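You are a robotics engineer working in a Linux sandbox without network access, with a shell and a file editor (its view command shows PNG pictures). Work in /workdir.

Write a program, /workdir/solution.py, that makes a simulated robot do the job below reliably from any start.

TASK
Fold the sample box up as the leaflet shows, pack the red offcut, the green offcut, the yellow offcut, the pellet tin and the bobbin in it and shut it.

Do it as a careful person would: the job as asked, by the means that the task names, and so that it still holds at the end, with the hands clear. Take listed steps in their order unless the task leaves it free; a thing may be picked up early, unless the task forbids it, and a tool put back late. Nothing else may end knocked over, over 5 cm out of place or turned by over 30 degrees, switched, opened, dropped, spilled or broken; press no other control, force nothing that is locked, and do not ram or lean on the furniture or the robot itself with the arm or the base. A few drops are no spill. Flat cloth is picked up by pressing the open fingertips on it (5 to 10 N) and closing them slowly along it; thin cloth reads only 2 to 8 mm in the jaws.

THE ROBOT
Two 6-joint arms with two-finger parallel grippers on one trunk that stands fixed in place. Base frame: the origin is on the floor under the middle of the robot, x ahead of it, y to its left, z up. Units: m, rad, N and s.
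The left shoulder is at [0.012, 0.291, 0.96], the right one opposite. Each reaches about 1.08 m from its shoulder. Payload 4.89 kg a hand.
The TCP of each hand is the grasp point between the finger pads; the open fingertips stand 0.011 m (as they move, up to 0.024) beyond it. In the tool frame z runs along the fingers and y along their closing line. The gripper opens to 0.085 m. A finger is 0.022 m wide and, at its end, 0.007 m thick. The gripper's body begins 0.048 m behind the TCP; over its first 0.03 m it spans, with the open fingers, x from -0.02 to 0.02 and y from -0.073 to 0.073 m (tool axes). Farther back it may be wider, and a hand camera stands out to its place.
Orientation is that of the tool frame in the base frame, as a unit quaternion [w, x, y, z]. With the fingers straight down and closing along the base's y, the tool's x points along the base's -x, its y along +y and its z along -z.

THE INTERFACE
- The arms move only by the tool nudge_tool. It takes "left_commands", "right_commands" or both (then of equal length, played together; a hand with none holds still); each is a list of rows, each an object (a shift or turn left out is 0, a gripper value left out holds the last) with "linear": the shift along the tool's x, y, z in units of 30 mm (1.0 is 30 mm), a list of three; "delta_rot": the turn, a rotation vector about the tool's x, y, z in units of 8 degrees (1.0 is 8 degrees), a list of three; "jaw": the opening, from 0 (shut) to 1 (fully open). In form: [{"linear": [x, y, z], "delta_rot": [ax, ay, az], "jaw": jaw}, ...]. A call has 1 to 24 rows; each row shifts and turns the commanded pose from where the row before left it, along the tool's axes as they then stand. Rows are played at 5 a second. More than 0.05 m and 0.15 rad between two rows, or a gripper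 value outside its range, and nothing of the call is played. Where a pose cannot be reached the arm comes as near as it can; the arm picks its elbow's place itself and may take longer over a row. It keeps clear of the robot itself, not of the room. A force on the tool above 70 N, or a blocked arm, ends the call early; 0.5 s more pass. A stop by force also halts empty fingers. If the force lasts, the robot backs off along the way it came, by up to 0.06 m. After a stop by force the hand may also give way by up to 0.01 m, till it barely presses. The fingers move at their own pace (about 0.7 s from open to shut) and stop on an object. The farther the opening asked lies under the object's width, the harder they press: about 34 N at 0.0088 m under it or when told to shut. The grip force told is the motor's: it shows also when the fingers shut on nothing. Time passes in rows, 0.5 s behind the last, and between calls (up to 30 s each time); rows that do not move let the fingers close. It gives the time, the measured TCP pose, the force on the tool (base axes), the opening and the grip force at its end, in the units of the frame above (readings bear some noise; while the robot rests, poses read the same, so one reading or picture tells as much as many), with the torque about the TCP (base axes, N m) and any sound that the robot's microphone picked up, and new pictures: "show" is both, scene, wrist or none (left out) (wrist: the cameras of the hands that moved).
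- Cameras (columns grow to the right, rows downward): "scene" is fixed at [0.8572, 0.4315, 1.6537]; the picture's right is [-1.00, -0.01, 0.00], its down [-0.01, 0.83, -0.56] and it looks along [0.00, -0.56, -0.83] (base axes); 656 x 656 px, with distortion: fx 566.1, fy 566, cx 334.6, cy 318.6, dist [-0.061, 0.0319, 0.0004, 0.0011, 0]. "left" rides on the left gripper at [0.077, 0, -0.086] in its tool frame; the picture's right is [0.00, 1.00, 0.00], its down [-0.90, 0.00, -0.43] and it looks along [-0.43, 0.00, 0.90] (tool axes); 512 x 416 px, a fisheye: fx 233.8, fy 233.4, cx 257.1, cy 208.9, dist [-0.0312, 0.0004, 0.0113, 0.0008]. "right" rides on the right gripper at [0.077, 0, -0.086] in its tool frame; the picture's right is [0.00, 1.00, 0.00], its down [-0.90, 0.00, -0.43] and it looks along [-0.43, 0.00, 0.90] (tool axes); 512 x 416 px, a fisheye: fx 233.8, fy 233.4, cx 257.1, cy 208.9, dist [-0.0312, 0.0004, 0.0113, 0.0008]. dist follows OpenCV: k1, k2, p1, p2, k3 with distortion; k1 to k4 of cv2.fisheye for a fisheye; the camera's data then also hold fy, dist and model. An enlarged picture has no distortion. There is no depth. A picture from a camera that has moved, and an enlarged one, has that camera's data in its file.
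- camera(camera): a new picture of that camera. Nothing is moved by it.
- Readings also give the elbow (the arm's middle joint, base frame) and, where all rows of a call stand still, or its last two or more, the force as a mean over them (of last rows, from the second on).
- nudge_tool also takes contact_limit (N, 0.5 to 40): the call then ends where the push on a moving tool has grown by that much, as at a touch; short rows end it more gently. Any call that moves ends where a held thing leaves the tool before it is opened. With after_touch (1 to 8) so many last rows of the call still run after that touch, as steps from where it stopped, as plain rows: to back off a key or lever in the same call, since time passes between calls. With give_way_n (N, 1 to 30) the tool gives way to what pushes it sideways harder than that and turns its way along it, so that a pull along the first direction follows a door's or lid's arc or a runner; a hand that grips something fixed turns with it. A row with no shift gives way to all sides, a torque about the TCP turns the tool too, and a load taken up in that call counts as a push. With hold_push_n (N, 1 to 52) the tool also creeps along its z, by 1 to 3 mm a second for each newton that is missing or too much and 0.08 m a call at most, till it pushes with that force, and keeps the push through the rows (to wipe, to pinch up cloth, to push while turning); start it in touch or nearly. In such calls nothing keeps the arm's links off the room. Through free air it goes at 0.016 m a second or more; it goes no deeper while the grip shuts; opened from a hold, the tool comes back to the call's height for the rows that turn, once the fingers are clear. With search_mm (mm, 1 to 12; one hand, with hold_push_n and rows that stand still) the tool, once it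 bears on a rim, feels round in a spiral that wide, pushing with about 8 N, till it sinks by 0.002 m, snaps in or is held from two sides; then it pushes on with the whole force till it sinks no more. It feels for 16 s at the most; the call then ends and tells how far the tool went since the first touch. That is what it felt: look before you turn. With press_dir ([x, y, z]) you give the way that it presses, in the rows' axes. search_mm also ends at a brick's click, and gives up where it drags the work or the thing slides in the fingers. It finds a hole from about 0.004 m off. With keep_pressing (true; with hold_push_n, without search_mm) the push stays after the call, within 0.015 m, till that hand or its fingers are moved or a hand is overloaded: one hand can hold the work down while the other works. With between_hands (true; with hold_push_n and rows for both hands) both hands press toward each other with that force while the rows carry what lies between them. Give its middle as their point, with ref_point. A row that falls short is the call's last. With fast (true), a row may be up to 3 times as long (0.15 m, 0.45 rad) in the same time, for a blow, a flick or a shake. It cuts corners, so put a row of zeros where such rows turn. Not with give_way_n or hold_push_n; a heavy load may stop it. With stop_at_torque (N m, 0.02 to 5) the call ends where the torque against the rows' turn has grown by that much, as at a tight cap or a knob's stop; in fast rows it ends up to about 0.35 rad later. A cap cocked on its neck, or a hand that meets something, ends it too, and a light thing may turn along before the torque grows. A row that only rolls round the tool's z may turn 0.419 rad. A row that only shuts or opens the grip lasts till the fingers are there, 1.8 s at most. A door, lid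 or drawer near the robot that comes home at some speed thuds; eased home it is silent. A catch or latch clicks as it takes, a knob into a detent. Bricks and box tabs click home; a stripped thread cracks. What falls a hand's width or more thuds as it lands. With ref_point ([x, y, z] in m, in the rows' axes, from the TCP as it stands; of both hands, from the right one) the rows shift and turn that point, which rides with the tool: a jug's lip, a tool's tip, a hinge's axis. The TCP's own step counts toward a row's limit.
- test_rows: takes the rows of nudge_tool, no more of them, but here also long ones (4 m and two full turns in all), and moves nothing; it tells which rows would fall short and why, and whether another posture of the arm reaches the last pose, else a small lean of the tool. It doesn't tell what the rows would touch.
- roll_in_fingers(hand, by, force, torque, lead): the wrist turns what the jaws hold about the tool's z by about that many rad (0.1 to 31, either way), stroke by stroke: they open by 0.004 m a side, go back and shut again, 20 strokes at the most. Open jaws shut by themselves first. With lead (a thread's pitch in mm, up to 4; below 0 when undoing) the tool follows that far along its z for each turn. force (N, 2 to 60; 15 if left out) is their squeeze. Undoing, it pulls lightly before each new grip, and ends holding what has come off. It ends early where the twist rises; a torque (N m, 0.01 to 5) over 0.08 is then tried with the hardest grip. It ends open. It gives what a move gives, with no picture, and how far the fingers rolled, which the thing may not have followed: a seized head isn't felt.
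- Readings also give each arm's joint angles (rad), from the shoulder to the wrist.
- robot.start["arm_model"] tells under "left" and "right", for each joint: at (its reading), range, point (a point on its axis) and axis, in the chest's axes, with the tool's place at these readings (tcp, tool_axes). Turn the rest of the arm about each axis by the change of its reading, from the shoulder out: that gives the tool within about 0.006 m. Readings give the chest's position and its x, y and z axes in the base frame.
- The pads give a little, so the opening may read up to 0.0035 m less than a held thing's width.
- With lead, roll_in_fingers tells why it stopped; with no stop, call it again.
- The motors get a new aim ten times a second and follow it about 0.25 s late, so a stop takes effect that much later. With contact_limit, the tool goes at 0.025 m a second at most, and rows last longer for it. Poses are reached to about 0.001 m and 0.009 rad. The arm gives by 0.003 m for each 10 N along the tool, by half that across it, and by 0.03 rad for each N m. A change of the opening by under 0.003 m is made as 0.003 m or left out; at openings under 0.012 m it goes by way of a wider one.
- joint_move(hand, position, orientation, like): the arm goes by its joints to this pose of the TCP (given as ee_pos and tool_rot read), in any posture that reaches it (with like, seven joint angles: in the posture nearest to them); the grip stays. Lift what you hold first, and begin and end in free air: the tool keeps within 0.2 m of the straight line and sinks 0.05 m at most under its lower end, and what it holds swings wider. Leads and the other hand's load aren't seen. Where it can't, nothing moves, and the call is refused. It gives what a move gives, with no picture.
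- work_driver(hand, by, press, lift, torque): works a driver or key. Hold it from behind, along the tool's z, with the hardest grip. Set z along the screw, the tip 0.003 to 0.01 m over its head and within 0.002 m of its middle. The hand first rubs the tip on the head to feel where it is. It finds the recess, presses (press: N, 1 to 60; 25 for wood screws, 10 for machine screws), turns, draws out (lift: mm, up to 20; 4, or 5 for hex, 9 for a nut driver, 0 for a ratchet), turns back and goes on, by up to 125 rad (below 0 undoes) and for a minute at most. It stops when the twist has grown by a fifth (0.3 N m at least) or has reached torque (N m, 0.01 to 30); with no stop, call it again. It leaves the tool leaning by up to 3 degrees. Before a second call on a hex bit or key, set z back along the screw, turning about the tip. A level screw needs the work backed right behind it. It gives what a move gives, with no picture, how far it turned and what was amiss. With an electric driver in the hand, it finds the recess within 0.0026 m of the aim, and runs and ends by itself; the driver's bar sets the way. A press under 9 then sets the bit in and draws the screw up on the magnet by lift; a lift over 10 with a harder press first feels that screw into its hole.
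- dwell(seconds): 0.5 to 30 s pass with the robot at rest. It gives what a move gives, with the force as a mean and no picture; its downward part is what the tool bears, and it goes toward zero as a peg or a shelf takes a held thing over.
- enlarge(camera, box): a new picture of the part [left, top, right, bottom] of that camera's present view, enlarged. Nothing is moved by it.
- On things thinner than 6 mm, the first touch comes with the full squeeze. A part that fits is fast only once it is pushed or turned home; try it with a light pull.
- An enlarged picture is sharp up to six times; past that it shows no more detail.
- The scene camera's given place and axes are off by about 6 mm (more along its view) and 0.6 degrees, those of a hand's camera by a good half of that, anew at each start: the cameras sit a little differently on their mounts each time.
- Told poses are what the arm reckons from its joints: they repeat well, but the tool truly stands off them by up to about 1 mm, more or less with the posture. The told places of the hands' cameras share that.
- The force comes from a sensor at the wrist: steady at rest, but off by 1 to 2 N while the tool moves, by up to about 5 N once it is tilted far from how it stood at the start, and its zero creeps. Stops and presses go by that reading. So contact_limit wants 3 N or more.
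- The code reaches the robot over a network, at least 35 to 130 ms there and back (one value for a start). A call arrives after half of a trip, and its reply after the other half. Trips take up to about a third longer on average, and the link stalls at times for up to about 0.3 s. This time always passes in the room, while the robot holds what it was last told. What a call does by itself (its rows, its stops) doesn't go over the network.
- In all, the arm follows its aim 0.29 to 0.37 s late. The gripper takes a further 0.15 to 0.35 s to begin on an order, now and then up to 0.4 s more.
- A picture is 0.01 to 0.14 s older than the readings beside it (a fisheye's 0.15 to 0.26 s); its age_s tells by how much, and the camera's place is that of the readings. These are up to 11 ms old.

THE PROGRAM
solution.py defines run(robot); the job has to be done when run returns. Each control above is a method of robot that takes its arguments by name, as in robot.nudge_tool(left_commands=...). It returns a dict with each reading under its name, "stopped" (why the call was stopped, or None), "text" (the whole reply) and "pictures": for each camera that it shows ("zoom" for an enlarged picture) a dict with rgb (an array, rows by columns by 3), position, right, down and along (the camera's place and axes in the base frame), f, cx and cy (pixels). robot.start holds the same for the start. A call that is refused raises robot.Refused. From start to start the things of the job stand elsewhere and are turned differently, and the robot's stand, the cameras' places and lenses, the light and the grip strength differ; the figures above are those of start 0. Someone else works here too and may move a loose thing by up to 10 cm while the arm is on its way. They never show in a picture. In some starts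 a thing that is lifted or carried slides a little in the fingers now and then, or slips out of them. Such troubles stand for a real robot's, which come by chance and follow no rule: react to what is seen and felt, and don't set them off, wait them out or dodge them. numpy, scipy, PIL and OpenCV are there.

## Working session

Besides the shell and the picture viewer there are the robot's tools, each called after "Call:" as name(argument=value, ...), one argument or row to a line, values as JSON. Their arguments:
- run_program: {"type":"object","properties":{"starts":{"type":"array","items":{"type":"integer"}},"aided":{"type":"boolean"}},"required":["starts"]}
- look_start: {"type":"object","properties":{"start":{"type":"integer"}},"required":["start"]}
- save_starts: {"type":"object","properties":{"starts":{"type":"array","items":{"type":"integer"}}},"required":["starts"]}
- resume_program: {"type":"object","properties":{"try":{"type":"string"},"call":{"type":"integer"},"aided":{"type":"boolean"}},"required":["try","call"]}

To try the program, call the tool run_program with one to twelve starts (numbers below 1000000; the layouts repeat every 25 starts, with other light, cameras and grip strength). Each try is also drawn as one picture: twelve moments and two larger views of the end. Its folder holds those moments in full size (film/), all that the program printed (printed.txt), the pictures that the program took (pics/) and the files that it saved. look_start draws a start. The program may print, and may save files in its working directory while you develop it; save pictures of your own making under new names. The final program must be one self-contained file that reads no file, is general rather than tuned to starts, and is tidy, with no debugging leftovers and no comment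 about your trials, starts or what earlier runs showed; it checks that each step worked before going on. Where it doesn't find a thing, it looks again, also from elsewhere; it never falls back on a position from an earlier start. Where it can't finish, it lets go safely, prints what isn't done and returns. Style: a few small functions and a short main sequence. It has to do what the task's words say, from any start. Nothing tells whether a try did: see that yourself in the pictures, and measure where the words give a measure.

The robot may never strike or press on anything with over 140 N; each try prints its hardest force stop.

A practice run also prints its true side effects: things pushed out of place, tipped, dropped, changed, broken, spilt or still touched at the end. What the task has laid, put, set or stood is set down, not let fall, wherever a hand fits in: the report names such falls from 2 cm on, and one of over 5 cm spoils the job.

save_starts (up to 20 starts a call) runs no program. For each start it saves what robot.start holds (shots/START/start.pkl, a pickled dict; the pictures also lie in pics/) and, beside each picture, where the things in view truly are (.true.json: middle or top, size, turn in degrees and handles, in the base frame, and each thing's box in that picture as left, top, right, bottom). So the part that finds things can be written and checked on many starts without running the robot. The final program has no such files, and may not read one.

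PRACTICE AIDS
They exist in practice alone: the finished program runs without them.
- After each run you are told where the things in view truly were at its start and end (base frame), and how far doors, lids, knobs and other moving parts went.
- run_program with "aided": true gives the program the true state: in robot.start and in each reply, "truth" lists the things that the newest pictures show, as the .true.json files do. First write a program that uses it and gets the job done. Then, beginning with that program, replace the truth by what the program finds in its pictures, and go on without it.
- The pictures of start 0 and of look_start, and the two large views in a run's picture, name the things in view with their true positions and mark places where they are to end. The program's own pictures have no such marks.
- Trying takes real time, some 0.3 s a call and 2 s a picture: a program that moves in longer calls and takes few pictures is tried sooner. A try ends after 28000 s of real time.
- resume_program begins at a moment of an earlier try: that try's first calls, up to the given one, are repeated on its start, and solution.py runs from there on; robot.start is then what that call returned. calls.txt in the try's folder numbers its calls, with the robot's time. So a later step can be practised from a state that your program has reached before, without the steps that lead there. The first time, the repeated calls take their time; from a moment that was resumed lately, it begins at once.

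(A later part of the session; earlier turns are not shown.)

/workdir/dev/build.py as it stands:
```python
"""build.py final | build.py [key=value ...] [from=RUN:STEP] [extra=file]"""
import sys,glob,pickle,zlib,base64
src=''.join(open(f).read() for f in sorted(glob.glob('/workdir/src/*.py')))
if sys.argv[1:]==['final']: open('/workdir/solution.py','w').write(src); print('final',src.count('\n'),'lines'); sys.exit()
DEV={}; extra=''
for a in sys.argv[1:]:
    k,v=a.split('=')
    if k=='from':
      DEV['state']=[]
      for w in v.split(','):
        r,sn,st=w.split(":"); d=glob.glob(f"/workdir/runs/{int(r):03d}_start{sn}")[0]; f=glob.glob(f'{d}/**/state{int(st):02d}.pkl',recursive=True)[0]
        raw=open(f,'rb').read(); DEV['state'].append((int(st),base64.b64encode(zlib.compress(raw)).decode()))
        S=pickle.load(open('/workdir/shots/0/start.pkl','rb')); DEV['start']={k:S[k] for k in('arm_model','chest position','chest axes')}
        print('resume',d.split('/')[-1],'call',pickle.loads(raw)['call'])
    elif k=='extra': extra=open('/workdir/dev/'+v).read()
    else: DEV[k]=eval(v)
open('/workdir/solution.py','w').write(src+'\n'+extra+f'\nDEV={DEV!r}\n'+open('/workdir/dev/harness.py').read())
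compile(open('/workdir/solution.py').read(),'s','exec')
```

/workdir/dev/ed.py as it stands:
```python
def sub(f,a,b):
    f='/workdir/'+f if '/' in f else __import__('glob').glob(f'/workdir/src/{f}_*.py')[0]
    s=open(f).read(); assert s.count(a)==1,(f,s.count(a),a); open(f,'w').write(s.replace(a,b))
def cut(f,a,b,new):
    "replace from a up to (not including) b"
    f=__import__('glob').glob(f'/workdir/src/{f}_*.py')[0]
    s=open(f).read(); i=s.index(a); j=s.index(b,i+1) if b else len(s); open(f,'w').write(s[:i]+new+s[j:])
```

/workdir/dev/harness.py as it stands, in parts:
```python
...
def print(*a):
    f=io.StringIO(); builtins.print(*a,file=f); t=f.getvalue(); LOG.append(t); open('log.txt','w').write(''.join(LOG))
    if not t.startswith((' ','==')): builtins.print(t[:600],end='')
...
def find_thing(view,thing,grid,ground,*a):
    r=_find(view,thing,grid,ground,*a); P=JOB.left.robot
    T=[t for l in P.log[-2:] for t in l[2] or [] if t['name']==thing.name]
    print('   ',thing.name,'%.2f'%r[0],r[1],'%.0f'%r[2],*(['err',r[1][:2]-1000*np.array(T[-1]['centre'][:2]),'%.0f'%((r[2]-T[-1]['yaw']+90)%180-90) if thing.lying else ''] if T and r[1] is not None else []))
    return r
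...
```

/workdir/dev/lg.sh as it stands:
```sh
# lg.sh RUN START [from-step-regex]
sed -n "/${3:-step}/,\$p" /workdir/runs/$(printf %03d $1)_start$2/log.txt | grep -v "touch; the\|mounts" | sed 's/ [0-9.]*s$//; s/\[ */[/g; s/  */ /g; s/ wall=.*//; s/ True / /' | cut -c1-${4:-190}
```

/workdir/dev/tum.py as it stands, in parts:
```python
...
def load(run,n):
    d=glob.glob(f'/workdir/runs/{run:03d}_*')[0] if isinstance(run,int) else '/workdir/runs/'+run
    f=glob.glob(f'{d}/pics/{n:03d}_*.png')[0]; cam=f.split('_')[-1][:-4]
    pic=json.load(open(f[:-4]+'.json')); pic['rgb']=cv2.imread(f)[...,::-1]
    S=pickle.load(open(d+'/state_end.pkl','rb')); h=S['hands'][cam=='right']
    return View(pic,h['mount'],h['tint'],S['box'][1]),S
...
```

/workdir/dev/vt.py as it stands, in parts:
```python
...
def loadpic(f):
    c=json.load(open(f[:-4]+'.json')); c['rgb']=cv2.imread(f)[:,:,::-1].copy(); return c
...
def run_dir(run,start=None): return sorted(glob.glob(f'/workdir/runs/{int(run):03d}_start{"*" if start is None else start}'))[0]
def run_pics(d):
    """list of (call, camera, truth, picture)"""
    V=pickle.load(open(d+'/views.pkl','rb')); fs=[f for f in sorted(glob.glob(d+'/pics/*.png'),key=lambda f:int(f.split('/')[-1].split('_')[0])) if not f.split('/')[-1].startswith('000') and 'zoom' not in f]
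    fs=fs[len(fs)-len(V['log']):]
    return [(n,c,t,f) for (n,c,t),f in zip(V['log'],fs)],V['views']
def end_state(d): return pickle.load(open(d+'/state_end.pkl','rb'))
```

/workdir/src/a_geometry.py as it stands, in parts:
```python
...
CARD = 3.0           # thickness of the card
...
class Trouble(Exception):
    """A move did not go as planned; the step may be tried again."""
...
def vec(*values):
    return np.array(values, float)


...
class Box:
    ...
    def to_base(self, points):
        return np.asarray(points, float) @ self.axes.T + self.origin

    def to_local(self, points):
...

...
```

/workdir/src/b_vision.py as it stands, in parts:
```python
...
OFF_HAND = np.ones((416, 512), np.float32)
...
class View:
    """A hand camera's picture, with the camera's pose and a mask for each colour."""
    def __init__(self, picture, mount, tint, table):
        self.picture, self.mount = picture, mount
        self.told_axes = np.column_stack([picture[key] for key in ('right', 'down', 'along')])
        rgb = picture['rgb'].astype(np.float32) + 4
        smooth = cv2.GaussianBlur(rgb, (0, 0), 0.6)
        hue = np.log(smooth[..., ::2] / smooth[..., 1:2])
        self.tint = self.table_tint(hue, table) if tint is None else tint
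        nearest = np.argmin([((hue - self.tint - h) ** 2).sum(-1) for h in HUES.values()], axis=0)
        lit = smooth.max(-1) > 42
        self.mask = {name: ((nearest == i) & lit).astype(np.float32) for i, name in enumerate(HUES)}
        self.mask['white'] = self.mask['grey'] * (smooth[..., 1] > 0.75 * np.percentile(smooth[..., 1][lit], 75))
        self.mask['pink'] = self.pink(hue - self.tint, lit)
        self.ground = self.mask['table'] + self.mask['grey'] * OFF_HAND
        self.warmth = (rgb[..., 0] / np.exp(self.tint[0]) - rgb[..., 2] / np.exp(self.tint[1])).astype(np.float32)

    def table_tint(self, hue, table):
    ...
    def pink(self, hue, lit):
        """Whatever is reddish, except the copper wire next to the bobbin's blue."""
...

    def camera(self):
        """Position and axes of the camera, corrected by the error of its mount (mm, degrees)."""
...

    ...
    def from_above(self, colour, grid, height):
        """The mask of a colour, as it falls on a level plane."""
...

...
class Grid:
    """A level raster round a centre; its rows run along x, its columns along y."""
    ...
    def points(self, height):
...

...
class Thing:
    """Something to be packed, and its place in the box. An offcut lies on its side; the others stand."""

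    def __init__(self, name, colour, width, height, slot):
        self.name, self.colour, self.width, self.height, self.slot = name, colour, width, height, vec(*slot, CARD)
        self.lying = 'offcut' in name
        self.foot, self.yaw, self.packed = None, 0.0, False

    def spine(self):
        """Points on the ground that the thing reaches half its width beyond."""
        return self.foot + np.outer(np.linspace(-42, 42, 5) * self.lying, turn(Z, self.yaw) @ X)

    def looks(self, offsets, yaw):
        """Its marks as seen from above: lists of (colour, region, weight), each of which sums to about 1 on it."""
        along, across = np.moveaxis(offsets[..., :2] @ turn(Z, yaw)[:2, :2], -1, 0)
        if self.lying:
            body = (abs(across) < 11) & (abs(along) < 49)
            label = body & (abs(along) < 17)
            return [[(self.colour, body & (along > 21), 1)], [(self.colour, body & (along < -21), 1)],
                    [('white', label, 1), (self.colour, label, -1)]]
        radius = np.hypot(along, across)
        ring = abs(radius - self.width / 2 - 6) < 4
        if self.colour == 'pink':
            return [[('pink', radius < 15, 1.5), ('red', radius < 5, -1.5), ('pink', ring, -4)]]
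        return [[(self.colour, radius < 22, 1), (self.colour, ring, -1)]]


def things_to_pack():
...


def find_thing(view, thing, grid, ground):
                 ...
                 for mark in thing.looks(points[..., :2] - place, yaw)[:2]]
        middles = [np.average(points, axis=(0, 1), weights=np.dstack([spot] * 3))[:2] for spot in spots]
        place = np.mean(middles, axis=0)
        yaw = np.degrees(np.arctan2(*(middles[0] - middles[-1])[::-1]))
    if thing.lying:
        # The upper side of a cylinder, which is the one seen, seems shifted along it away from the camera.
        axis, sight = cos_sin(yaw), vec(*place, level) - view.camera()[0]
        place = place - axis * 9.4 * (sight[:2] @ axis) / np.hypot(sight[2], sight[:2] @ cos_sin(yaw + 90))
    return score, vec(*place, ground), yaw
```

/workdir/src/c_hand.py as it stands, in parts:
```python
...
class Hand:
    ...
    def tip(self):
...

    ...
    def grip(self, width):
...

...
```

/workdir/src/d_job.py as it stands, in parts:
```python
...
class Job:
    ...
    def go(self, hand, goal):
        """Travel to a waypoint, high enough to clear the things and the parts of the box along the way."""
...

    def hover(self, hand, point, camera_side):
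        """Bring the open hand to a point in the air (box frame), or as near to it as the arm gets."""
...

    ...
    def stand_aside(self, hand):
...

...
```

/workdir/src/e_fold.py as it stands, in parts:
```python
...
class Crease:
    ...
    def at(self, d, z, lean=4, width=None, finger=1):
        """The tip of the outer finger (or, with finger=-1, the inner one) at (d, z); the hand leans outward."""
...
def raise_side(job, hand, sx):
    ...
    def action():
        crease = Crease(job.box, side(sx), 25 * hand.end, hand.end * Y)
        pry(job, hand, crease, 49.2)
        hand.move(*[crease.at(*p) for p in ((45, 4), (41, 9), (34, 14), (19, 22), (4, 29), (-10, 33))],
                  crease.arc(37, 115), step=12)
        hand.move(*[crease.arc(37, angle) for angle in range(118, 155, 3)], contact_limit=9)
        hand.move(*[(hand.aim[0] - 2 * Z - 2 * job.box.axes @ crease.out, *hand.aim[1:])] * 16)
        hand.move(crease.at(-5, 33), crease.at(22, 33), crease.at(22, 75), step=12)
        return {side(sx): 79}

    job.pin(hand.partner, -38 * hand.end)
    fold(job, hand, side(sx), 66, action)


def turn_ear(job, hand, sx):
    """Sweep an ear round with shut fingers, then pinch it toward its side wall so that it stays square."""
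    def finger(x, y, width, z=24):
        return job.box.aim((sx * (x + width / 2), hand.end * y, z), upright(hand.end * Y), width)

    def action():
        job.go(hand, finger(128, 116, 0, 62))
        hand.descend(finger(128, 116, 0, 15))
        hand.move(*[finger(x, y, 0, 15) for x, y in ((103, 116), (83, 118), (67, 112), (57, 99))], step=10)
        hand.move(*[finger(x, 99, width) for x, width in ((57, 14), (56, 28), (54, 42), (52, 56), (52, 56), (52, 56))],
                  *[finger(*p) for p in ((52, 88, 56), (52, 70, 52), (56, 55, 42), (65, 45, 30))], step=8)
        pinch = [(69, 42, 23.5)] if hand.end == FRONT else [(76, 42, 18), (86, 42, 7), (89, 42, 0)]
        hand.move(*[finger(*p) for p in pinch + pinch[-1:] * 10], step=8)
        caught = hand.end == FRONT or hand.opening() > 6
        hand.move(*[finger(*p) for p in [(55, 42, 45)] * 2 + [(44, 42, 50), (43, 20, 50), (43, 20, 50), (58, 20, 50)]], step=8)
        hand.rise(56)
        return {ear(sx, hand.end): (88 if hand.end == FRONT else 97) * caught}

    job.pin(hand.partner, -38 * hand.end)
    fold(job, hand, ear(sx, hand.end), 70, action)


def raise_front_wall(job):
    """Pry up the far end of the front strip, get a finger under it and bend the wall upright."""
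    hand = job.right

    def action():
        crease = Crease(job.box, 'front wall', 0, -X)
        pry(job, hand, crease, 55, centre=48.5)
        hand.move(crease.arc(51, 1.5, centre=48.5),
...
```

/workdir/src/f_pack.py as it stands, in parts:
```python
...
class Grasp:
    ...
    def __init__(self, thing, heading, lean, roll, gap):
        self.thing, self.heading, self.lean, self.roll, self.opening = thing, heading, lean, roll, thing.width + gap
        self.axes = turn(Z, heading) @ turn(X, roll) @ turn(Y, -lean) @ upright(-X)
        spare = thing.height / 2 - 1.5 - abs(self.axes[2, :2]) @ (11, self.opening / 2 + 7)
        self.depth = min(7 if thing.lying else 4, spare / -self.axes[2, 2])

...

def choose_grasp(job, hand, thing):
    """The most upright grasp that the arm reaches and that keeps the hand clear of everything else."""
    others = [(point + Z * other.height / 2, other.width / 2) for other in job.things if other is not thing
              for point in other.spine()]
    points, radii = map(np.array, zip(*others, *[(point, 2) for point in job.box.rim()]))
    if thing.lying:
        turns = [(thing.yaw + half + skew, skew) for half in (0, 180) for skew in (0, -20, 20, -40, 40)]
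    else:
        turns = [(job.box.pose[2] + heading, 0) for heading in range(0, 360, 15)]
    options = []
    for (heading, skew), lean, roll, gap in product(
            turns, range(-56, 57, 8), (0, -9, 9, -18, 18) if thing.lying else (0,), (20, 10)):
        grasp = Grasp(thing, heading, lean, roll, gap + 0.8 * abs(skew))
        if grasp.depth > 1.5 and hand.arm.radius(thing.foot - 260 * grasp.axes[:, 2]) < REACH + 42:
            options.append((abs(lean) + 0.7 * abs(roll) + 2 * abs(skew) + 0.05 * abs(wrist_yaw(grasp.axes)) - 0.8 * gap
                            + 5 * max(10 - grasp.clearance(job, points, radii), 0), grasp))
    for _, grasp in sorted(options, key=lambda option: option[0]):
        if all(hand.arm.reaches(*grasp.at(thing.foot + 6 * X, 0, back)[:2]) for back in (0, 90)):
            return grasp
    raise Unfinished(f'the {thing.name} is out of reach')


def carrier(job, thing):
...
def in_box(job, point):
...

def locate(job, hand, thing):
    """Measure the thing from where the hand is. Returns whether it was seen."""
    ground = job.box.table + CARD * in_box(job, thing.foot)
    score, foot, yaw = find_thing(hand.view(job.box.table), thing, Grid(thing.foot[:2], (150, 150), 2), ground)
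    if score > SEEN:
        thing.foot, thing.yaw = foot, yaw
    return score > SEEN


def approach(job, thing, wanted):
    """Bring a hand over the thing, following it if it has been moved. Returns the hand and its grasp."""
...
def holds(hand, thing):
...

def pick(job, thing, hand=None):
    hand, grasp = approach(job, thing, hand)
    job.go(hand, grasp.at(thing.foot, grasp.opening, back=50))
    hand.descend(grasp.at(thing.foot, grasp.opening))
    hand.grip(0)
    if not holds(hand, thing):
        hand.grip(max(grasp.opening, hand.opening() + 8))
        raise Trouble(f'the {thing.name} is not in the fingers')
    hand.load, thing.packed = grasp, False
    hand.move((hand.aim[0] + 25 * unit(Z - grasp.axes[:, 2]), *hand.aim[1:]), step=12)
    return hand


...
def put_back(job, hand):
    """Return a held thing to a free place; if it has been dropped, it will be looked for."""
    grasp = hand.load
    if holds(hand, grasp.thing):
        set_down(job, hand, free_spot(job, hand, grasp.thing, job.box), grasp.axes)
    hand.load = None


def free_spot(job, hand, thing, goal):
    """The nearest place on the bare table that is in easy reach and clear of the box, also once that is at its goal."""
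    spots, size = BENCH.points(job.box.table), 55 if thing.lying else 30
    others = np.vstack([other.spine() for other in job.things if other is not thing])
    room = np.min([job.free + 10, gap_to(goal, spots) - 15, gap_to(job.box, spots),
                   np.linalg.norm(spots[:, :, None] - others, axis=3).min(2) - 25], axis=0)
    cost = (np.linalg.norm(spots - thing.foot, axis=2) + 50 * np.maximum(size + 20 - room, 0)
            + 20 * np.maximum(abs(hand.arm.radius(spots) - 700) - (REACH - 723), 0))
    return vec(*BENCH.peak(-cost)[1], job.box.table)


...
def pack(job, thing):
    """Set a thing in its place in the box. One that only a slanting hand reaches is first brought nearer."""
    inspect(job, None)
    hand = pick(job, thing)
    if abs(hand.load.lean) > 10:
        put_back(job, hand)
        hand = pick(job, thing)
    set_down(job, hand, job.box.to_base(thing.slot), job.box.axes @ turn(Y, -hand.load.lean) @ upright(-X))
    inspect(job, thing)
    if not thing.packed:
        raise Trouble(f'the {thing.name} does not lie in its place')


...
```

View /workdir/pics/sheet.png

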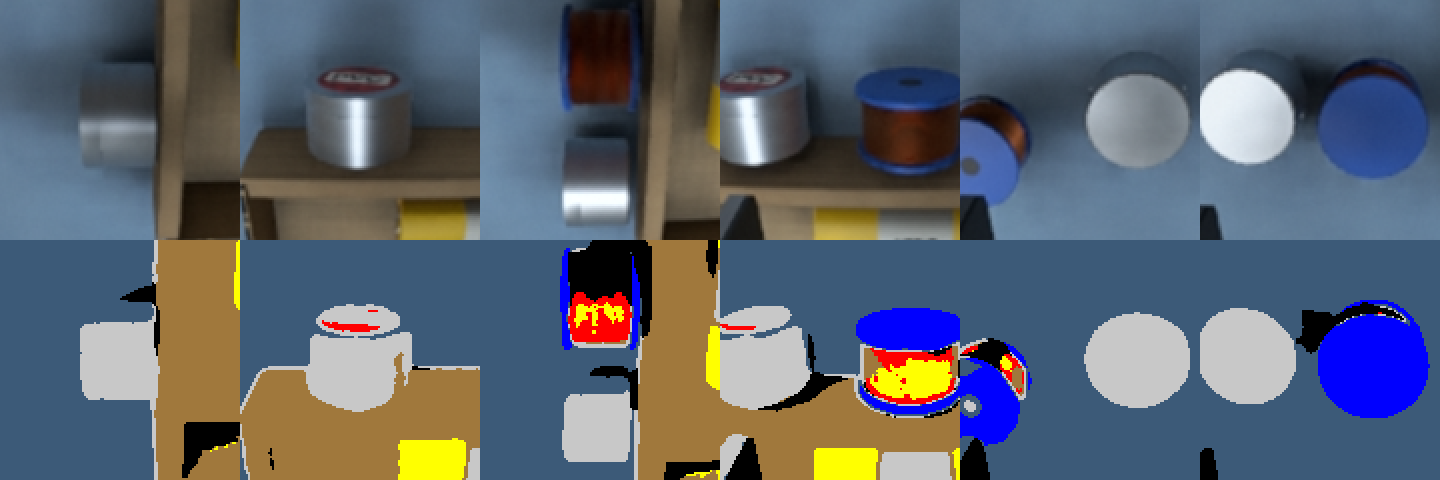

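```bash
cd /workdir && cat dev/vt.py | head -40; python3 - <<'E'
exec(open('/workdir/dev/ed.py').read())
sub('b',"""        self.mask['pink'] = self.pink(hue - self.tint, lit)
""","""        self.mask['pink'] = self.pink(hue - self.tint, lit)
        self.mask['metal'] = np.maximum(self.mask['grey'], self.mask['pink']) * OFF_HAND
        self.mask['spool'] = np.maximum(self.mask['blue'], hue[..., 0] - self.tint[0] > 0.6)
""")
sub('b','''    """Something to be packed, and its place in the box. An offcut lies on its side; the others stand."""''',
'''    """Something to be packed, and its place in the box. An offcut lies; the others stand, unless a fall has upset them."""''')
sub('b',"""        self.lying = 'offcut' in name
        self.foot, self.yaw, self.packed = None, 0.0, False
""","""        self.lying = self.long = 'offcut' in name
        self.foot, self.yaw, self.packed, self.upset = None, 0.0, False, False
""")
sub('b',"np.linspace(-42, 42, 5) * self.lying","np.linspace(-42, 42, 5) * self.long")
sub('b',"""    return score, vec(*place, ground), yaw
""",'''    return score, vec(*place, ground), yaw


def find_upset(view, thing, ground):
    """The nearest patch that may be the tin or bobbin in any posture: its foot, its yaw and whether it is narrow."""
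    grid, found = Grid(thing.foot[:2], (300, 300), 2), []
    body = (view.from_above('spool' if thing.colour == 'blue' else 'metal', grid, ground + thing.height) > 0.5).astype(np.uint8)
    for change, size in ((cv2.MORPH_CLOSE, 5), (cv2.MORPH_OPEN, 13)):
        body = cv2.morphologyEx(body, change, cv2.getStructuringElement(cv2.MORPH_ELLIPSE, (size, size)))
    for outline in cv2.findContours(body, cv2.RETR_LIST, cv2.CHAIN_APPROX_NONE)[0]:
        middle, size, angle = cv2.minAreaRect(grid.points(0)[outline[:, 0, 1], outline[:, 0, 0], :2].astype(np.float32))
        if 36 < max(size) < 75:
            found.append((vec(*middle, ground), angle + 90 * (size[0] > size[1]), min(size) < 36))
    return min(found, key=lambda patch: np.linalg.norm(patch[0] - thing.foot), default=None)
''')
E
cat > dev/tum2.py <<'E'
exec(open('/workdir/dev/vt.py').read())
np.set_printoptions(suppress=True,precision=0)
import sys
for a in sys.argv[1:]:
    r,s=a.split(':'); d=run_dir(r,s); pics,views=run_pics(d); S=pickle.load(open(d+'/state_end.pkl','rb')); print(a)
    for n,cam,T,f in pics:
        h=S['hands'][cam=='right']; view=None
        for th in things_to_pack()[3:]:
            t=[x for x in T or [] if x['name']==th.name]
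            if not t: continue
            t=t[0]; c=1000*np.array(t['centre']); pic=loadpic(f); off=c-1000*np.array(pic['position'])
            ang=np.degrees(np.arctan2(np.hypot(*off[:2]),-off[2]))
            if ang>36 or n<int(os.environ.get('N',0)): continue
            view=view or View(pic,h['mount'],h['tint'],740); g=c[2]-(22 if t['tilt']==90 else 15); th.foot=vec(c[0]+30,c[1]-20,g)
            u=find_upset(view,th,g); line=f"{n} {th.name[:6]} tilt {t['tilt']} ang {ang:.0f} h {-off[2]:.0f}: "+(f"{u[0][:2]-c[:2]} yaw {u[1]:.0f} lying {u[2]}" if u else 'none')
            if th.colour=='pink':
                th.colour='metal'; sc,ft,_=find_thing(view,th,Grid(th.foot[:2],(150,150),2),g); line+=f" | metal {sc:.2f} {None if ft is None else ft[:2]-c[:2]}"
            print(' ',line)
E
sed -i '1i import os' dev/tum2.py; python3 dev/tum2.py 87:17 85:17 2>&1 | tail -60
```

```text
import json,glob,pickle,time,sys
exec(open('/workdir/src/a_geometry.py').read()+open('/workdir/src/b_vision.py').read())
np.set_printoptions(suppress=True,precision=2,linewidth=200)
def loadpic(f):
    c=json.load(open(f[:-4]+'.json')); c['rgb']=cv2.imread(f)[:,:,::-1].copy(); return c
PIV={'left side':(-91.3,0),'right side':(91.3,0),'front wall':(0,-81.5),'back wall':(0,81.5),'lid':(0,130.5),'lid flap':(0,283.5),'left lid wing':(-86.8,207.2),'right lid wing':(86.8,207.2),'wall top':(0,-130.4),'inner wall':(0,-137.5)}
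def true_pose(truth):
    T={t['name'].replace('sample box','').strip():t for t in truth}; b=T['']
    a=[(0,0)]; w=[b['centre'][:2]]
    for n,v in PIV.items():
        if n in T and abs(T[n]['pivot'][2]-0.7415)<0.0011: a.append(v); w.append(T[n]['pivot'][:2])
    a=np.array(a)/1000; w=np.array(w); za=(a-a.mean(0))@[1,1j]; zw=(w-w.mean(0))@[1,1j]
    num=np.sum(zw*np.conj(za))+0.004*np.exp(1j*np.radians(b['yaw'])); yaw=np.angle(num)
    c=w.mean(0)@[1,1j]-(a.mean(0)@[1,1j])*np.exp(1j*yaw)
    return vec(1000*c.real,1000*c.imag,np.degrees(yaw))
def draw(view,box,k=3,reach=3):
    im=cv2.resize(view.picture['rgb'][:,:,::-1],None,fx=k,fy=k,interpolation=cv2.INTER_CUBIC); fr=box.frames()
    P=lambda p: tuple(np.round(((p+.5)*k-.5)*16).astype(int))
    for n,flat,px,nm in view.edge_matches(box,reach):
        for a,b in zip(view.project(flat@fr[n][0].T+fr[n][1]),px):
            cv2.circle(im,P(b),24,(0,255,0),-1,cv2.LINE_AA,4); cv2.circle(im,P(a),16,(0,0,255),-1,cv2.LINE_AA,4)
    return im
def run_dir(run,start=None): return sorted(glob.glob(f'/workdir/runs/{int(run):03d}_start{"*" if start is None else start}'))[0]
def run_pics(d):
    """list of (call, camera, truth, picture)"""
    V=pickle.load(open(d+'/views.pkl','rb')); fs=[f for f in sorted(glob.glob(d+'/pics/*.png'),key=lambda f:int(f.split('/')[-1].split('_')[0])) if not f.split('/')[-1].startswith('000') and 'zoom' not in f]
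    fs=fs[len(fs)-len(V['log']):]
    return [(n,c,t,f) for (n,c,t),f in zip(V['log'],fs)],V['views']
def end_state(d): return pickle.load(open(d+'/state_end.pkl','rb'))
87:17
  328 pellet tilt 0 ang 21 h 194: none | metal 0.62 [-8. -1.]
  328 bobbin tilt 0 ang 16 h 194: none
  337 pellet tilt 0 ang 15 h 232: [0. 0.] yaw 90 lying False | metal 0.96 [-1.  0.]
  339 pellet tilt 0 ang 22 h 194: none | metal 0.57 [-55. 122.]
  348 pellet tilt 90 ang 19 h 226: none | metal 0.71 [-1. -1.]
  350 pellet tilt 90 ang 24 h 174: none | metal 0.53 [-70.  58.]
  352 pellet tilt 90 ang 24 h 174: none | metal 0.48 [  1. -13.]
  352 bobbin tilt 0 ang 24 h 181: none
  354 pellet tilt 90 ang 19 h 275: [-1.  0.] yaw 90 lying False | metal 0.88 [-1.  0.]
  354 bobbin tilt 0 ang 26 h 282: none
  356 bobbin tilt 0 ang 22 h 193: [-3.  1.] yaw 45 lying False
  365 pellet tilt 90 ang 32 h 224: none | metal 0.61 [-73. 115.]
  365 bobbin tilt 90 ang 19 h 223: none
  367 bobbin tilt 90 ang 24 h 174: none
  369 pellet tilt 90 ang 30 h 175: [0. 1.] yaw 180 lying False | metal 0.83 [-0.  1.]
  369 bobbin tilt 90 ang 24 h 174: [ 1. -1.] yaw 180 lying False
  371 pellet tilt 90 ang 30 h 274: none | metal 0.61 [-73. 113.]
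  371 bobbin tilt 90 ang 20 h 273: none
85:17
  328 pellet tilt 0 ang 21 h 194: none | metal 0.60 [-8. -1.]
  328 bobbin tilt 0 ang 16 h 194: none
  337 pellet tilt 180 ang 26 h 231: [-0. -1.] yaw 45 lying False | metal 0.99 [-0. -1.]
  339 pellet tilt 180 ang 23 h 182: [ 109. -283.] yaw 30 lying True | metal 0.41 [-11.  -1.]
  339 bobbin tilt 0 ang 34 h 182: none
  341 pellet tilt 180 ang 23 h 182: none | metal 0.39 [  0. -12.]
  341 bobbin tilt 0 ang 6 h 182: none
  343 pellet tilt 180 ang 19 h 281: [-2.  0.] yaw 90 lying False | metal 0.98 [-1. -0.]
  343 bobbin tilt 0 ang 19 h 281: [-2.  0.] yaw 90 lying False
  345 pellet tilt 180 ang 26 h 194: [-1.  0.] yaw 90 lying False | metal 0.97 [-1. -0.]
  345 bobbin tilt 0 ang 22 h 194: [-2. -1.] yaw 135 lying False
  354 pellet tilt 180 ang 29 h 231: [ 0. -1.] yaw 90 lying False | metal 0.99 [-0. -1.]
  354 bobbin tilt 180 ang 22 h 231: [-3.  1.] yaw 90 lying False
  356 pellet tilt 180 ang 26 h 182: [-1. -1.] yaw 45 lying False | metal 0.96 [-1. -0.]
  356 bobbin tilt 180 ang 23 h 182: [-5.  1.] yaw 90 lying False
  358 pellet tilt 180 ang 8 h 182: [ 0. -1.] yaw 45 lying False | metal 0.95 [ 0. -0.]
  358 bobbin tilt 180 ang 23 h 182: [ 0. -2.] yaw 180 lying False
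  360 pellet tilt 180 ang 14 h 282: [-1. -2.] yaw 135 lying False | metal 0.97 [-1. -1.]
  360 bobbin tilt 180 ang 19 h 282: [-3. -2.] yaw 135 lying False
```

```bash
cd /workdir && python3 - <<'E'
exec(open('/workdir/dev/ed.py').read())
cut('b',"def find_upset",None,'''def find_upset(view, thing, ground):
    """Foot and yaw of the nearest patch that may be the tin or bobbin in any posture, and whether that lies.

    Only from straight above does one that lies look narrower than one that stands."""
    def outlines(mask, change, size):
        mask = cv2.morphologyEx(mask, change, cv2.getStructuringElement(cv2.MORPH_ELLIPSE, (size, size)))
        return cv2.findContours(mask, cv2.RETR_EXTERNAL, cv2.CHAIN_APPROX_NONE)[0]

    grid, found = Grid(thing.foot[:2], (300, 300), 1), []
    body = (view.from_above('spool' if thing.colour == 'blue' else 'metal', grid, ground + thing.height) > 0.5).astype(np.uint8)
    cv2.drawContours(body, [o for o in outlines(body, cv2.MORPH_CLOSE, 5) if len(o) < 600], -1, 1, cv2.FILLED)
    for outline in outlines(body, cv2.MORPH_OPEN, 25):
        middle, size, angle = cv2.minAreaRect(grid.points(0)[outline[:, 0, 1], outline[:, 0, 0], :2].astype(np.float32))
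        if 36 < max(size) < 75:
            found.append((vec(*middle, ground), angle + 90 * (size[0] > size[1]), min(size) < 37))
    return min(found, key=lambda patch: np.linalg.norm(patch[0] - thing.foot), default=None)
''')
sub('f','''def choose_grasp(job, hand, thing):''','''def choose_grasp(job, hand, thing, leans=range(-56, 57, 8)):''')
sub('f','''    for (heading, skew), lean, roll, gap in product(
            turns, range(-56, 57, 8), (0, -9, 9, -18, 18) if thing.lying else (0,), (20, 10)):''','''    for (heading, skew), lean, roll, gap in product(turns, leans, (0, -9, 9, -18, 18) if thing.long else (0,), (20, 10)):''')
sub('f',"min(7 if thing.lying else 4,","min(7 if thing.long else 4,")
sub('f',"55 if thing.lying else 30","55 if thing.long else 30")
sub('f','''def locate(job, hand, thing):
    """Measure the thing from where the hand is. Returns whether it was seen."""
    ground = job.box.table + CARD * in_box(job, thing.foot)
    score, foot, yaw = find_thing(hand.view(job.box.table), thing, Grid(thing.foot[:2], (150, 150), 2), ground)
''','''def ground(job, thing):
    return job.box.table + CARD * in_box(job, thing.foot)


def locate(job, hand, thing):
    """Measure the thing from where the hand is. Returns whether it was seen."""
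    score, foot, yaw = find_thing(hand.view(job.box.table), thing, Grid(thing.foot[:2], (150, 150), 2), ground(job, thing))
''')
sub('f','''def pick(job, thing, hand=None):
    hand, grasp = approach(job, thing, hand)
    job.go(hand''','''def lift(job, hand, grasp):
    thing = grasp.thing
    job.go(hand''')
sub('f','''step=12)
    return hand
''','''step=12)


def pick(job, thing, hand=None):
    if thing.upset and not thing.long:
        set_upright(job, thing)
    hand, grasp = approach(job, thing, hand)
    lift(job, hand, grasp)
    return hand


def set_upright(job, thing):
    """Look straight down on a tin or bobbin that has fallen. If it lies on its side, tip it onto a face."""
    found = True
    for _ in range(8):
        hand, expected = carrier(job, thing), thing.foot
        job.stand_aside(hand.partner)
        job.hover(hand, job.box.to_local(expected) + (0, -77 * hand.end, 130 if found else 300), hand.end * Y)
        seen_before, found = found, find_upset(hand.view(job.box.table), thing, ground(job, thing))
        if not found and not seen_before:
            break
        if found:
            thing.foot, thing.yaw, lying = found
            if np.linalg.norm(thing.foot - expected) < 15:
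                if not lying:
                    break
                tip_over(job, hand, thing)
    thing.upset, thing.colour = False, 'metal' if thing.colour == 'pink' else thing.colour


def tip_over(job, hand, thing):
    thing.lying = True
    try:
        lift(job, hand, choose_grasp(job, hand, thing))
    finally:
        thing.lying = False
    thing.foot, lean = free_spot(job, hand, thing, job.box), hand.load.lean
    set_down(job, hand, thing.foot, choose_grasp(job, hand, thing, (lean - 60, lean + 60)).axes)
''')
sub('f','''    """Return a held thing to a free place; if it has been dropped, it will be looked for."""
    grasp = hand.load
    if holds(hand, grasp.thing):
        set_down(job, hand, free_spot(job, hand, grasp.thing, job.box), grasp.axes)
    hand.load = None
''','''    """Return a held thing to a free place; if it has been dropped, it will be looked for below the hand."""
    grasp, thing = hand.load, hand.load.thing
    if holds(hand, thing):
        return set_down(job, hand, free_spot(job, hand, thing, job.box), grasp.axes)
    hand.load, thing.upset, thing.foot = None, True, vec(*hand.tip()[:2], job.box.table)
''')
sub('f','''    if not thing.packed:
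        raise Trouble(f'the {thing.name} does not lie''','''    if not thing.packed:
        thing.upset = True
        raise Trouble(f'the {thing.name} does not lie''')
E
cat > dev/x91.py <<'E'
# practice drops: the jaws open over the given places (box frame), once each
_set_down=set_down
def set_down(job,hand,foot,axes):
    g=hand.load; todo=DEV['spots'].get(g.thing.name)
    if todo and in_box(job,foot):
        x,y=todo.pop(0)
        job.go(hand,g.at(job.box.to_base((x,y,84)),0,axes=axes)); hand.grip(70); hand.grip(70); hand.grip(0)
        T=[t for t in hand.robot.camera(camera=hand.name).get('truth') or [] if t['name']==g.thing.name]
        print('DROP',g.thing.name,x,y,'->',*[(job.box.to_local(1000*np.array(t['centre'])),t['tilt']) for t in T])
        raise Trouble('practice drop')
    return _set_down(job,hand,foot,axes)
_fu=find_upset
def find_upset(view,thing,ground):
    r=_fu(view,thing,ground); P=JOB.left.robot
    T=[t for t in P.log[-1][2] or [] if t['name']==thing.name]
    print(f'  [{P.n}] upset',thing.name,r and (JOB.box.to_local(r[0]),round(r[1]),r[2]),*[('true',JOB.box.to_local(1000*np.array(t['centre'])),t['tilt'],t['yaw']) for t in T])
    return r
E
python3 dev/tum2.py 87:17 85:17 2>&1 | grep -c none
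python3 dev/build.py extra=x91.py from=84:17:20 last=21 "spots={'pellet tin':[(45,-85),(45,-96),(45,-75)],'bobbin':[(-20,-102),(-20,-90),(45,-96)]}"
```

```text
10
resume 084_start17 call 326
```

Call:
resume_program(
  try="084_start17",
  call=326,
  aided=true,
)

```text
start 17: the program ran to its end; ended at 918 s after 108 calls; force stops 0; side effects: lot tin was dropped, not set down; pellet tin was let fall 6 cm into its place; picture: runs/088_start17/film.png
truly, at the start (base frame, m): sample box middle [0.762, 0.223, 0.741], turned 33.0 degrees; red offcut middle [0.944, -0.149, 0.752], turned -35.0 degrees; sample box inside top [0.761, 0.224, 0.743], turned 33.0 degrees; green offcut middle [0.697, -0.012, 0.752], turned -47.0 degrees; yellow offcut middle [0.916, -0.028, 0.752], turned -12.0 degrees; pellet tin middle [0.818, -0.034, 0.755], turned 91.0 degrees; bobbin middle [0.848, 0.663, 0.755], turned -40.0 degrees; sample box lid middle [0.649, 0.397, 0.741], turned to -0.0 degrees (shut 90.0, open 0.0); sample box right lid wing middle [0.736, 0.457, 0.741], turned to 0.0 degrees (shut 90.0, open 0.0); sample box back wall middle [0.704, 0.312, 0.741], turned to -0.0 degrees (shut 90.0, open 0.0); sample box lid flap middle [0.597, 0.477, 0.741], turned to 0.0 degrees (shut 90.0, open 0.0); sample box right back ear middle [0.802, 0.375, 0.741], turned to 0.0 degrees (shut 90.0, open 0.0); sample box left lid wing middle [0.559, 0.342, 0.741], turned to 0.0 degrees (shut 90.0, open 0.0); sample box left back ear middle [0.607, 0.248, 0.741], turned to 0.0 degrees (shut 90.0, open 0.0); sample box right side middle [0.859, 0.286, 0.741], turned to 0.0 degrees (shut 90.0, open 0.0); sample box left side middle [0.665, 0.159,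 0.741], turned to 0.0 degrees (shut 90.0, open 0.0)
truly, at the end (base frame, m): sample box middle [0.707, 0.102, 0.741], turned 1.0 degrees; red offcut middle [0.682, 0.144, 0.755], turned 1.0 degrees; sample box inside top [0.707, 0.103, 0.743], turned 1.0 degrees; green offcut middle [0.682, 0.108, 0.755], turned 1.0 degrees; yellow offcut middle [0.683, 0.065, 0.755], turned 0.0 degrees; pellet tin middle [0.761, 0.047, 0.765], turned 1.0 degrees; bobbin middle [0.774, -0.152, 0.755], turned -40.0 degrees; sample box lid flap middle [0.703, 0.349, 0.877], turned to 57.6 degrees (shut 90.0, open 0.0); sample box left side middle [0.615, 0.1, 0.766], turned to 89.7 degrees (shut 90.0, open 0.0); sample box left lid wing middle [0.62, 0.277, 0.83], turned to 99.0 degrees (shut 90.0, open 0.0); sample box wall top middle [0.708, 0.023, 0.79], turned to 94.6 degrees (shut 90.0, open 0.0); sample box lid middle [0.704, 0.286, 0.813], turned to -0.6 degrees (shut 90.0, open 0.0); sample box front wall middle [0.708, 0.02, 0.766], turned to 89.4 degrees (shut 90.0, open 0.0); sample box inner wall middle [0.708, 0.027, 0.766], turned to 84.5 degrees (shut 90.0, open 0.0); sample box left back ear middle [0.641, 0.176, 0.766], turned to 96.0 degrees (shut 90.0, open 0.0); sample box right lid wing middle [0.788, 0.28, 0.83], turned to 99.1 degrees (shut 90.0, open 0.0)
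truly, parts that move: sample box lid turns from 90 (shut) to 0 (open) degrees: -0 at the start, -0.6 to -0 on the way, -0.6 at the end; sample box right lid wing turns from 90 (shut) to 0 (open) degrees: 0 at the start, 0 to 99.1 on the way, 99.1 at the end; sample box back wall turns from 90 (shut) to 0 (open) degrees: -0 at the start, -0 to 35.3 on the way, 35.1 at the end; sample box lid flap turns from 90 (shut) to 0 (open) degrees: 0 at the start, 0 to 57.6 on the way, 57.6 at the end; sample box right back ear turns from 90 (shut) to 0 (open) degrees: 0 at the start, 0 to 96.1 on the way, 96.1 at the end; sample box left lid wing turns from 90 (shut) to 0 (open) degrees: 0 at the start, 0 to 99.1 on the way, 99 at the end; sample box left back ear turns from 90 (shut) to 0 (open) degrees: 0 at the start, 0 to 96 on the way, 96 at the end; sample box right side turns from 90 (shut) to 0 (open) degrees: 0 at the start, 0 to 89.8 on the way, 89.8 at the end
DROP pellet tin 45 -85 -> (array([  44.3, -146. ,   14.8]), 180)
packing the pellet tin: practice drop
DROP pellet tin 45 -96 -> (array([  53.8, -172.4,   14.8]), 0)
packing the pellet tin: practice drop
DROP pellet tin 45 -75 -> (array([ 52.6, -55. ,  24.8]), 90)
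packing the pellet tin: practice drop
packing the pellet tin: the pellet tin is not where it was seen
packing the pellet tin: the left hand met something on its way down
packing the pellet tin: the pellet tin is not where it was seen
Stopped, as packing the pellet tin did not succeed. Not done: packing the things, shutting the box.
end step 21 t=918 wall=298
```

```bash
cd /workdir && sh dev/lg.sh 88 17 "step 20" 150 | grep -v "offcut\|grasp"; cat > dev/tum3.py <<'E'
exec(open('/workdir/dev/vt.py').read())
r,s=sys.argv[1].split(':'); d=run_dir(r,s); pics,views=run_pics(d); S=end_state(d); out=[]
for a in sys.argv[3:]:
    n,cam,T,f=[p for p in pics if p[0]==int(a)][0]; h=S['hands'][cam=='right']; V=View(loadpic(f),h['mount'],h['tint'],740)
    im=V.picture['rgb'][...,::-1]; m=im//2; m[V.mask[sys.argv[2]]>0]=255
    out.append(np.vstack([im[:300,60:450],m[:300,60:450]]))
cv2.imwrite('/workdir/pics/sheet.png',np.hstack(out))
E
```

```text
== step 20 packing the pellet tin call 326 t=732
 [327] look r [707.7 100.7 0.4] err [0.1 -0.9 -0.5] mis 0.000 (138, 0.87) bw=34 flap=48/58
 pellet tin 0.88 [836. -99.8 740.2] 0 err [1. 0.2] 
DROP pellet tin 45 -85 -> (array([44.3, -146. , 14.8]), 180)
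packing the pellet tin: practice drop
 [341] look r [707.8 101. 0.5] err [0.1 -0.6 -0.5] mis 0.000 (136, 0.86) bw=34 flap=47/58
 [343] upset pellet tin (array([45.3, -146.6, 0. ]), 90, False) ('true', array([44. , -146.4, 14.8]), 180, -89.0)
 [345] upset pellet tin (array([44.6, -146.4, 0. ]), 135, False) ('true', array([44. , -146.4, 14.8]), 180, -89.0)
 pellet tin 0.58 [745. -45.2 740.2] 0 err [-8. -0.2] 
 [353] >> heard: thud
DROP pellet tin 45 -96 -> (array([53.8, -172.4, 14.8]), 0)
packing the pellet tin: practice drop
 [359] look r [708. 100.6 0.5] err [0.3 -1. -0.5] mis 0.000 (133, 0.86) bw=34 flap=48/58
 [361] upset pellet tin (array([54.5, -173.4, 0. ]), 180, False) ('true', array([53.6, -172. , 14.8]), 0, 89.0)
 [363] upset pellet tin (array([54. , -172.4, 0. ]), 90, False) ('true', array([53.6, -172. , 14.8]), 0, 89.0)
 pellet tin 0.63 [754.9 -72.2 740.2] 0 err [-8.1 -1.2] 
DROP pellet tin 45 -75 -> (array([52.6, -55. , 24.8]), 90)
packing the pellet tin: practice drop
 [377] look r [707.6 100.6 0.4] err [-0. -1. -0.5] mis 0.000 (136, 0.85) bw=34 flap=48/58
 [379] upset pellet tin None ('true', array([52.9, -55.1, 24.8]), 90, 1.0)
 [381] upset pellet tin (array([54.9, -53.7, 3. ]), 90, True) ('true', array([52.9, -55.1, 24.8]), 90, 1.0)
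 [383] upset pellet tin None ('true', array([52.9, -55.1, 24.8]), 90, 1.0)
 [385] upset pellet tin (array([343.1, 220. , 3. ]), 180, True) ('true', array([52.9, -55.1, 24.8]), 90, 1.0)
 [388] upset pellet tin None ('true', array([52.9, -55.1, 24.8]), 90, 1.0)
 [390] upset pellet tin None ('true', array([52.9, -55.1, 24.8]), 90, 1.0)
 pellet tin 0.61 [1053.2 386. 740.2] 0 err [292.2 340. ] 
 pellet tin 0.58 [1058.1 254.6 740.2] 0 err [297.1 208.6] 
 pellet tin 0.51 [1095.5 390.7 740.2] 0 err [334.5 344.7] 
 pellet tin 0.47 [1057.7 254.1 740.2] 0 err [296.7 208.1] 
 pellet tin 0.65 [766.9 41.1 740.2] 0 err [5.9 -4.9] 
 pellet tin 0.71 [764.2 59.9 740.2] 0 err [3.2 13.9] 
packing the pellet tin: the pellet tin is not where it was seen
 [405] look r [708. 100.2 0.6] err [0.3 -1.4 -0.4] mis 0.000 (133, 0.9) bw=34 flap=47/58
 pellet tin 0.53 [683.2 73.1 743.2] 0 err [-77.8 27.1] 
 pellet tin 0.79 [765.2 50.4 743.2] 0 err [4.2 4.4] 
 pellet tin 0.52 [658.8 135.5 743.2] 0 err [-102.2 89.5] 
 pellet tin 0.54 [653.1 149.4 743.2] 0 err [-107.9 103.4] 
packing the pellet tin: the left hand met something on its way down
 [423] look r [706.7 100.6 0.6] err [0.1 -1. -0.4] mis 0.000 (134, 0.84) bw=34 flap=47/58
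 pellet tin 0.53 [557.5 274.2 743.2] 0 err [-203.5 227.2] 
 pellet tin 0.56 [542.5 153.9 740.2] 0 err [-218.5 106.9] 
 pellet tin 0.50 [544.1 9.8 740.2] 0 err [-216.9 -37.2] 
 pellet tin 0.51 [548.8 -96.3 740.2] 0 err [-212.2 -143.3] 
packing the pellet tin: the pellet tin is not where it was seen
Stopped, as packing the pellet tin did not succeed. Not done: packing the things, shutting the box.
== step 21 clearing the hands call 433 t=917
end step 21 t=918
```

```bash
cd /workdir && python3 dev/tum3.py 88:17 metal 347 379 383 385
```

```text
(no output)
```

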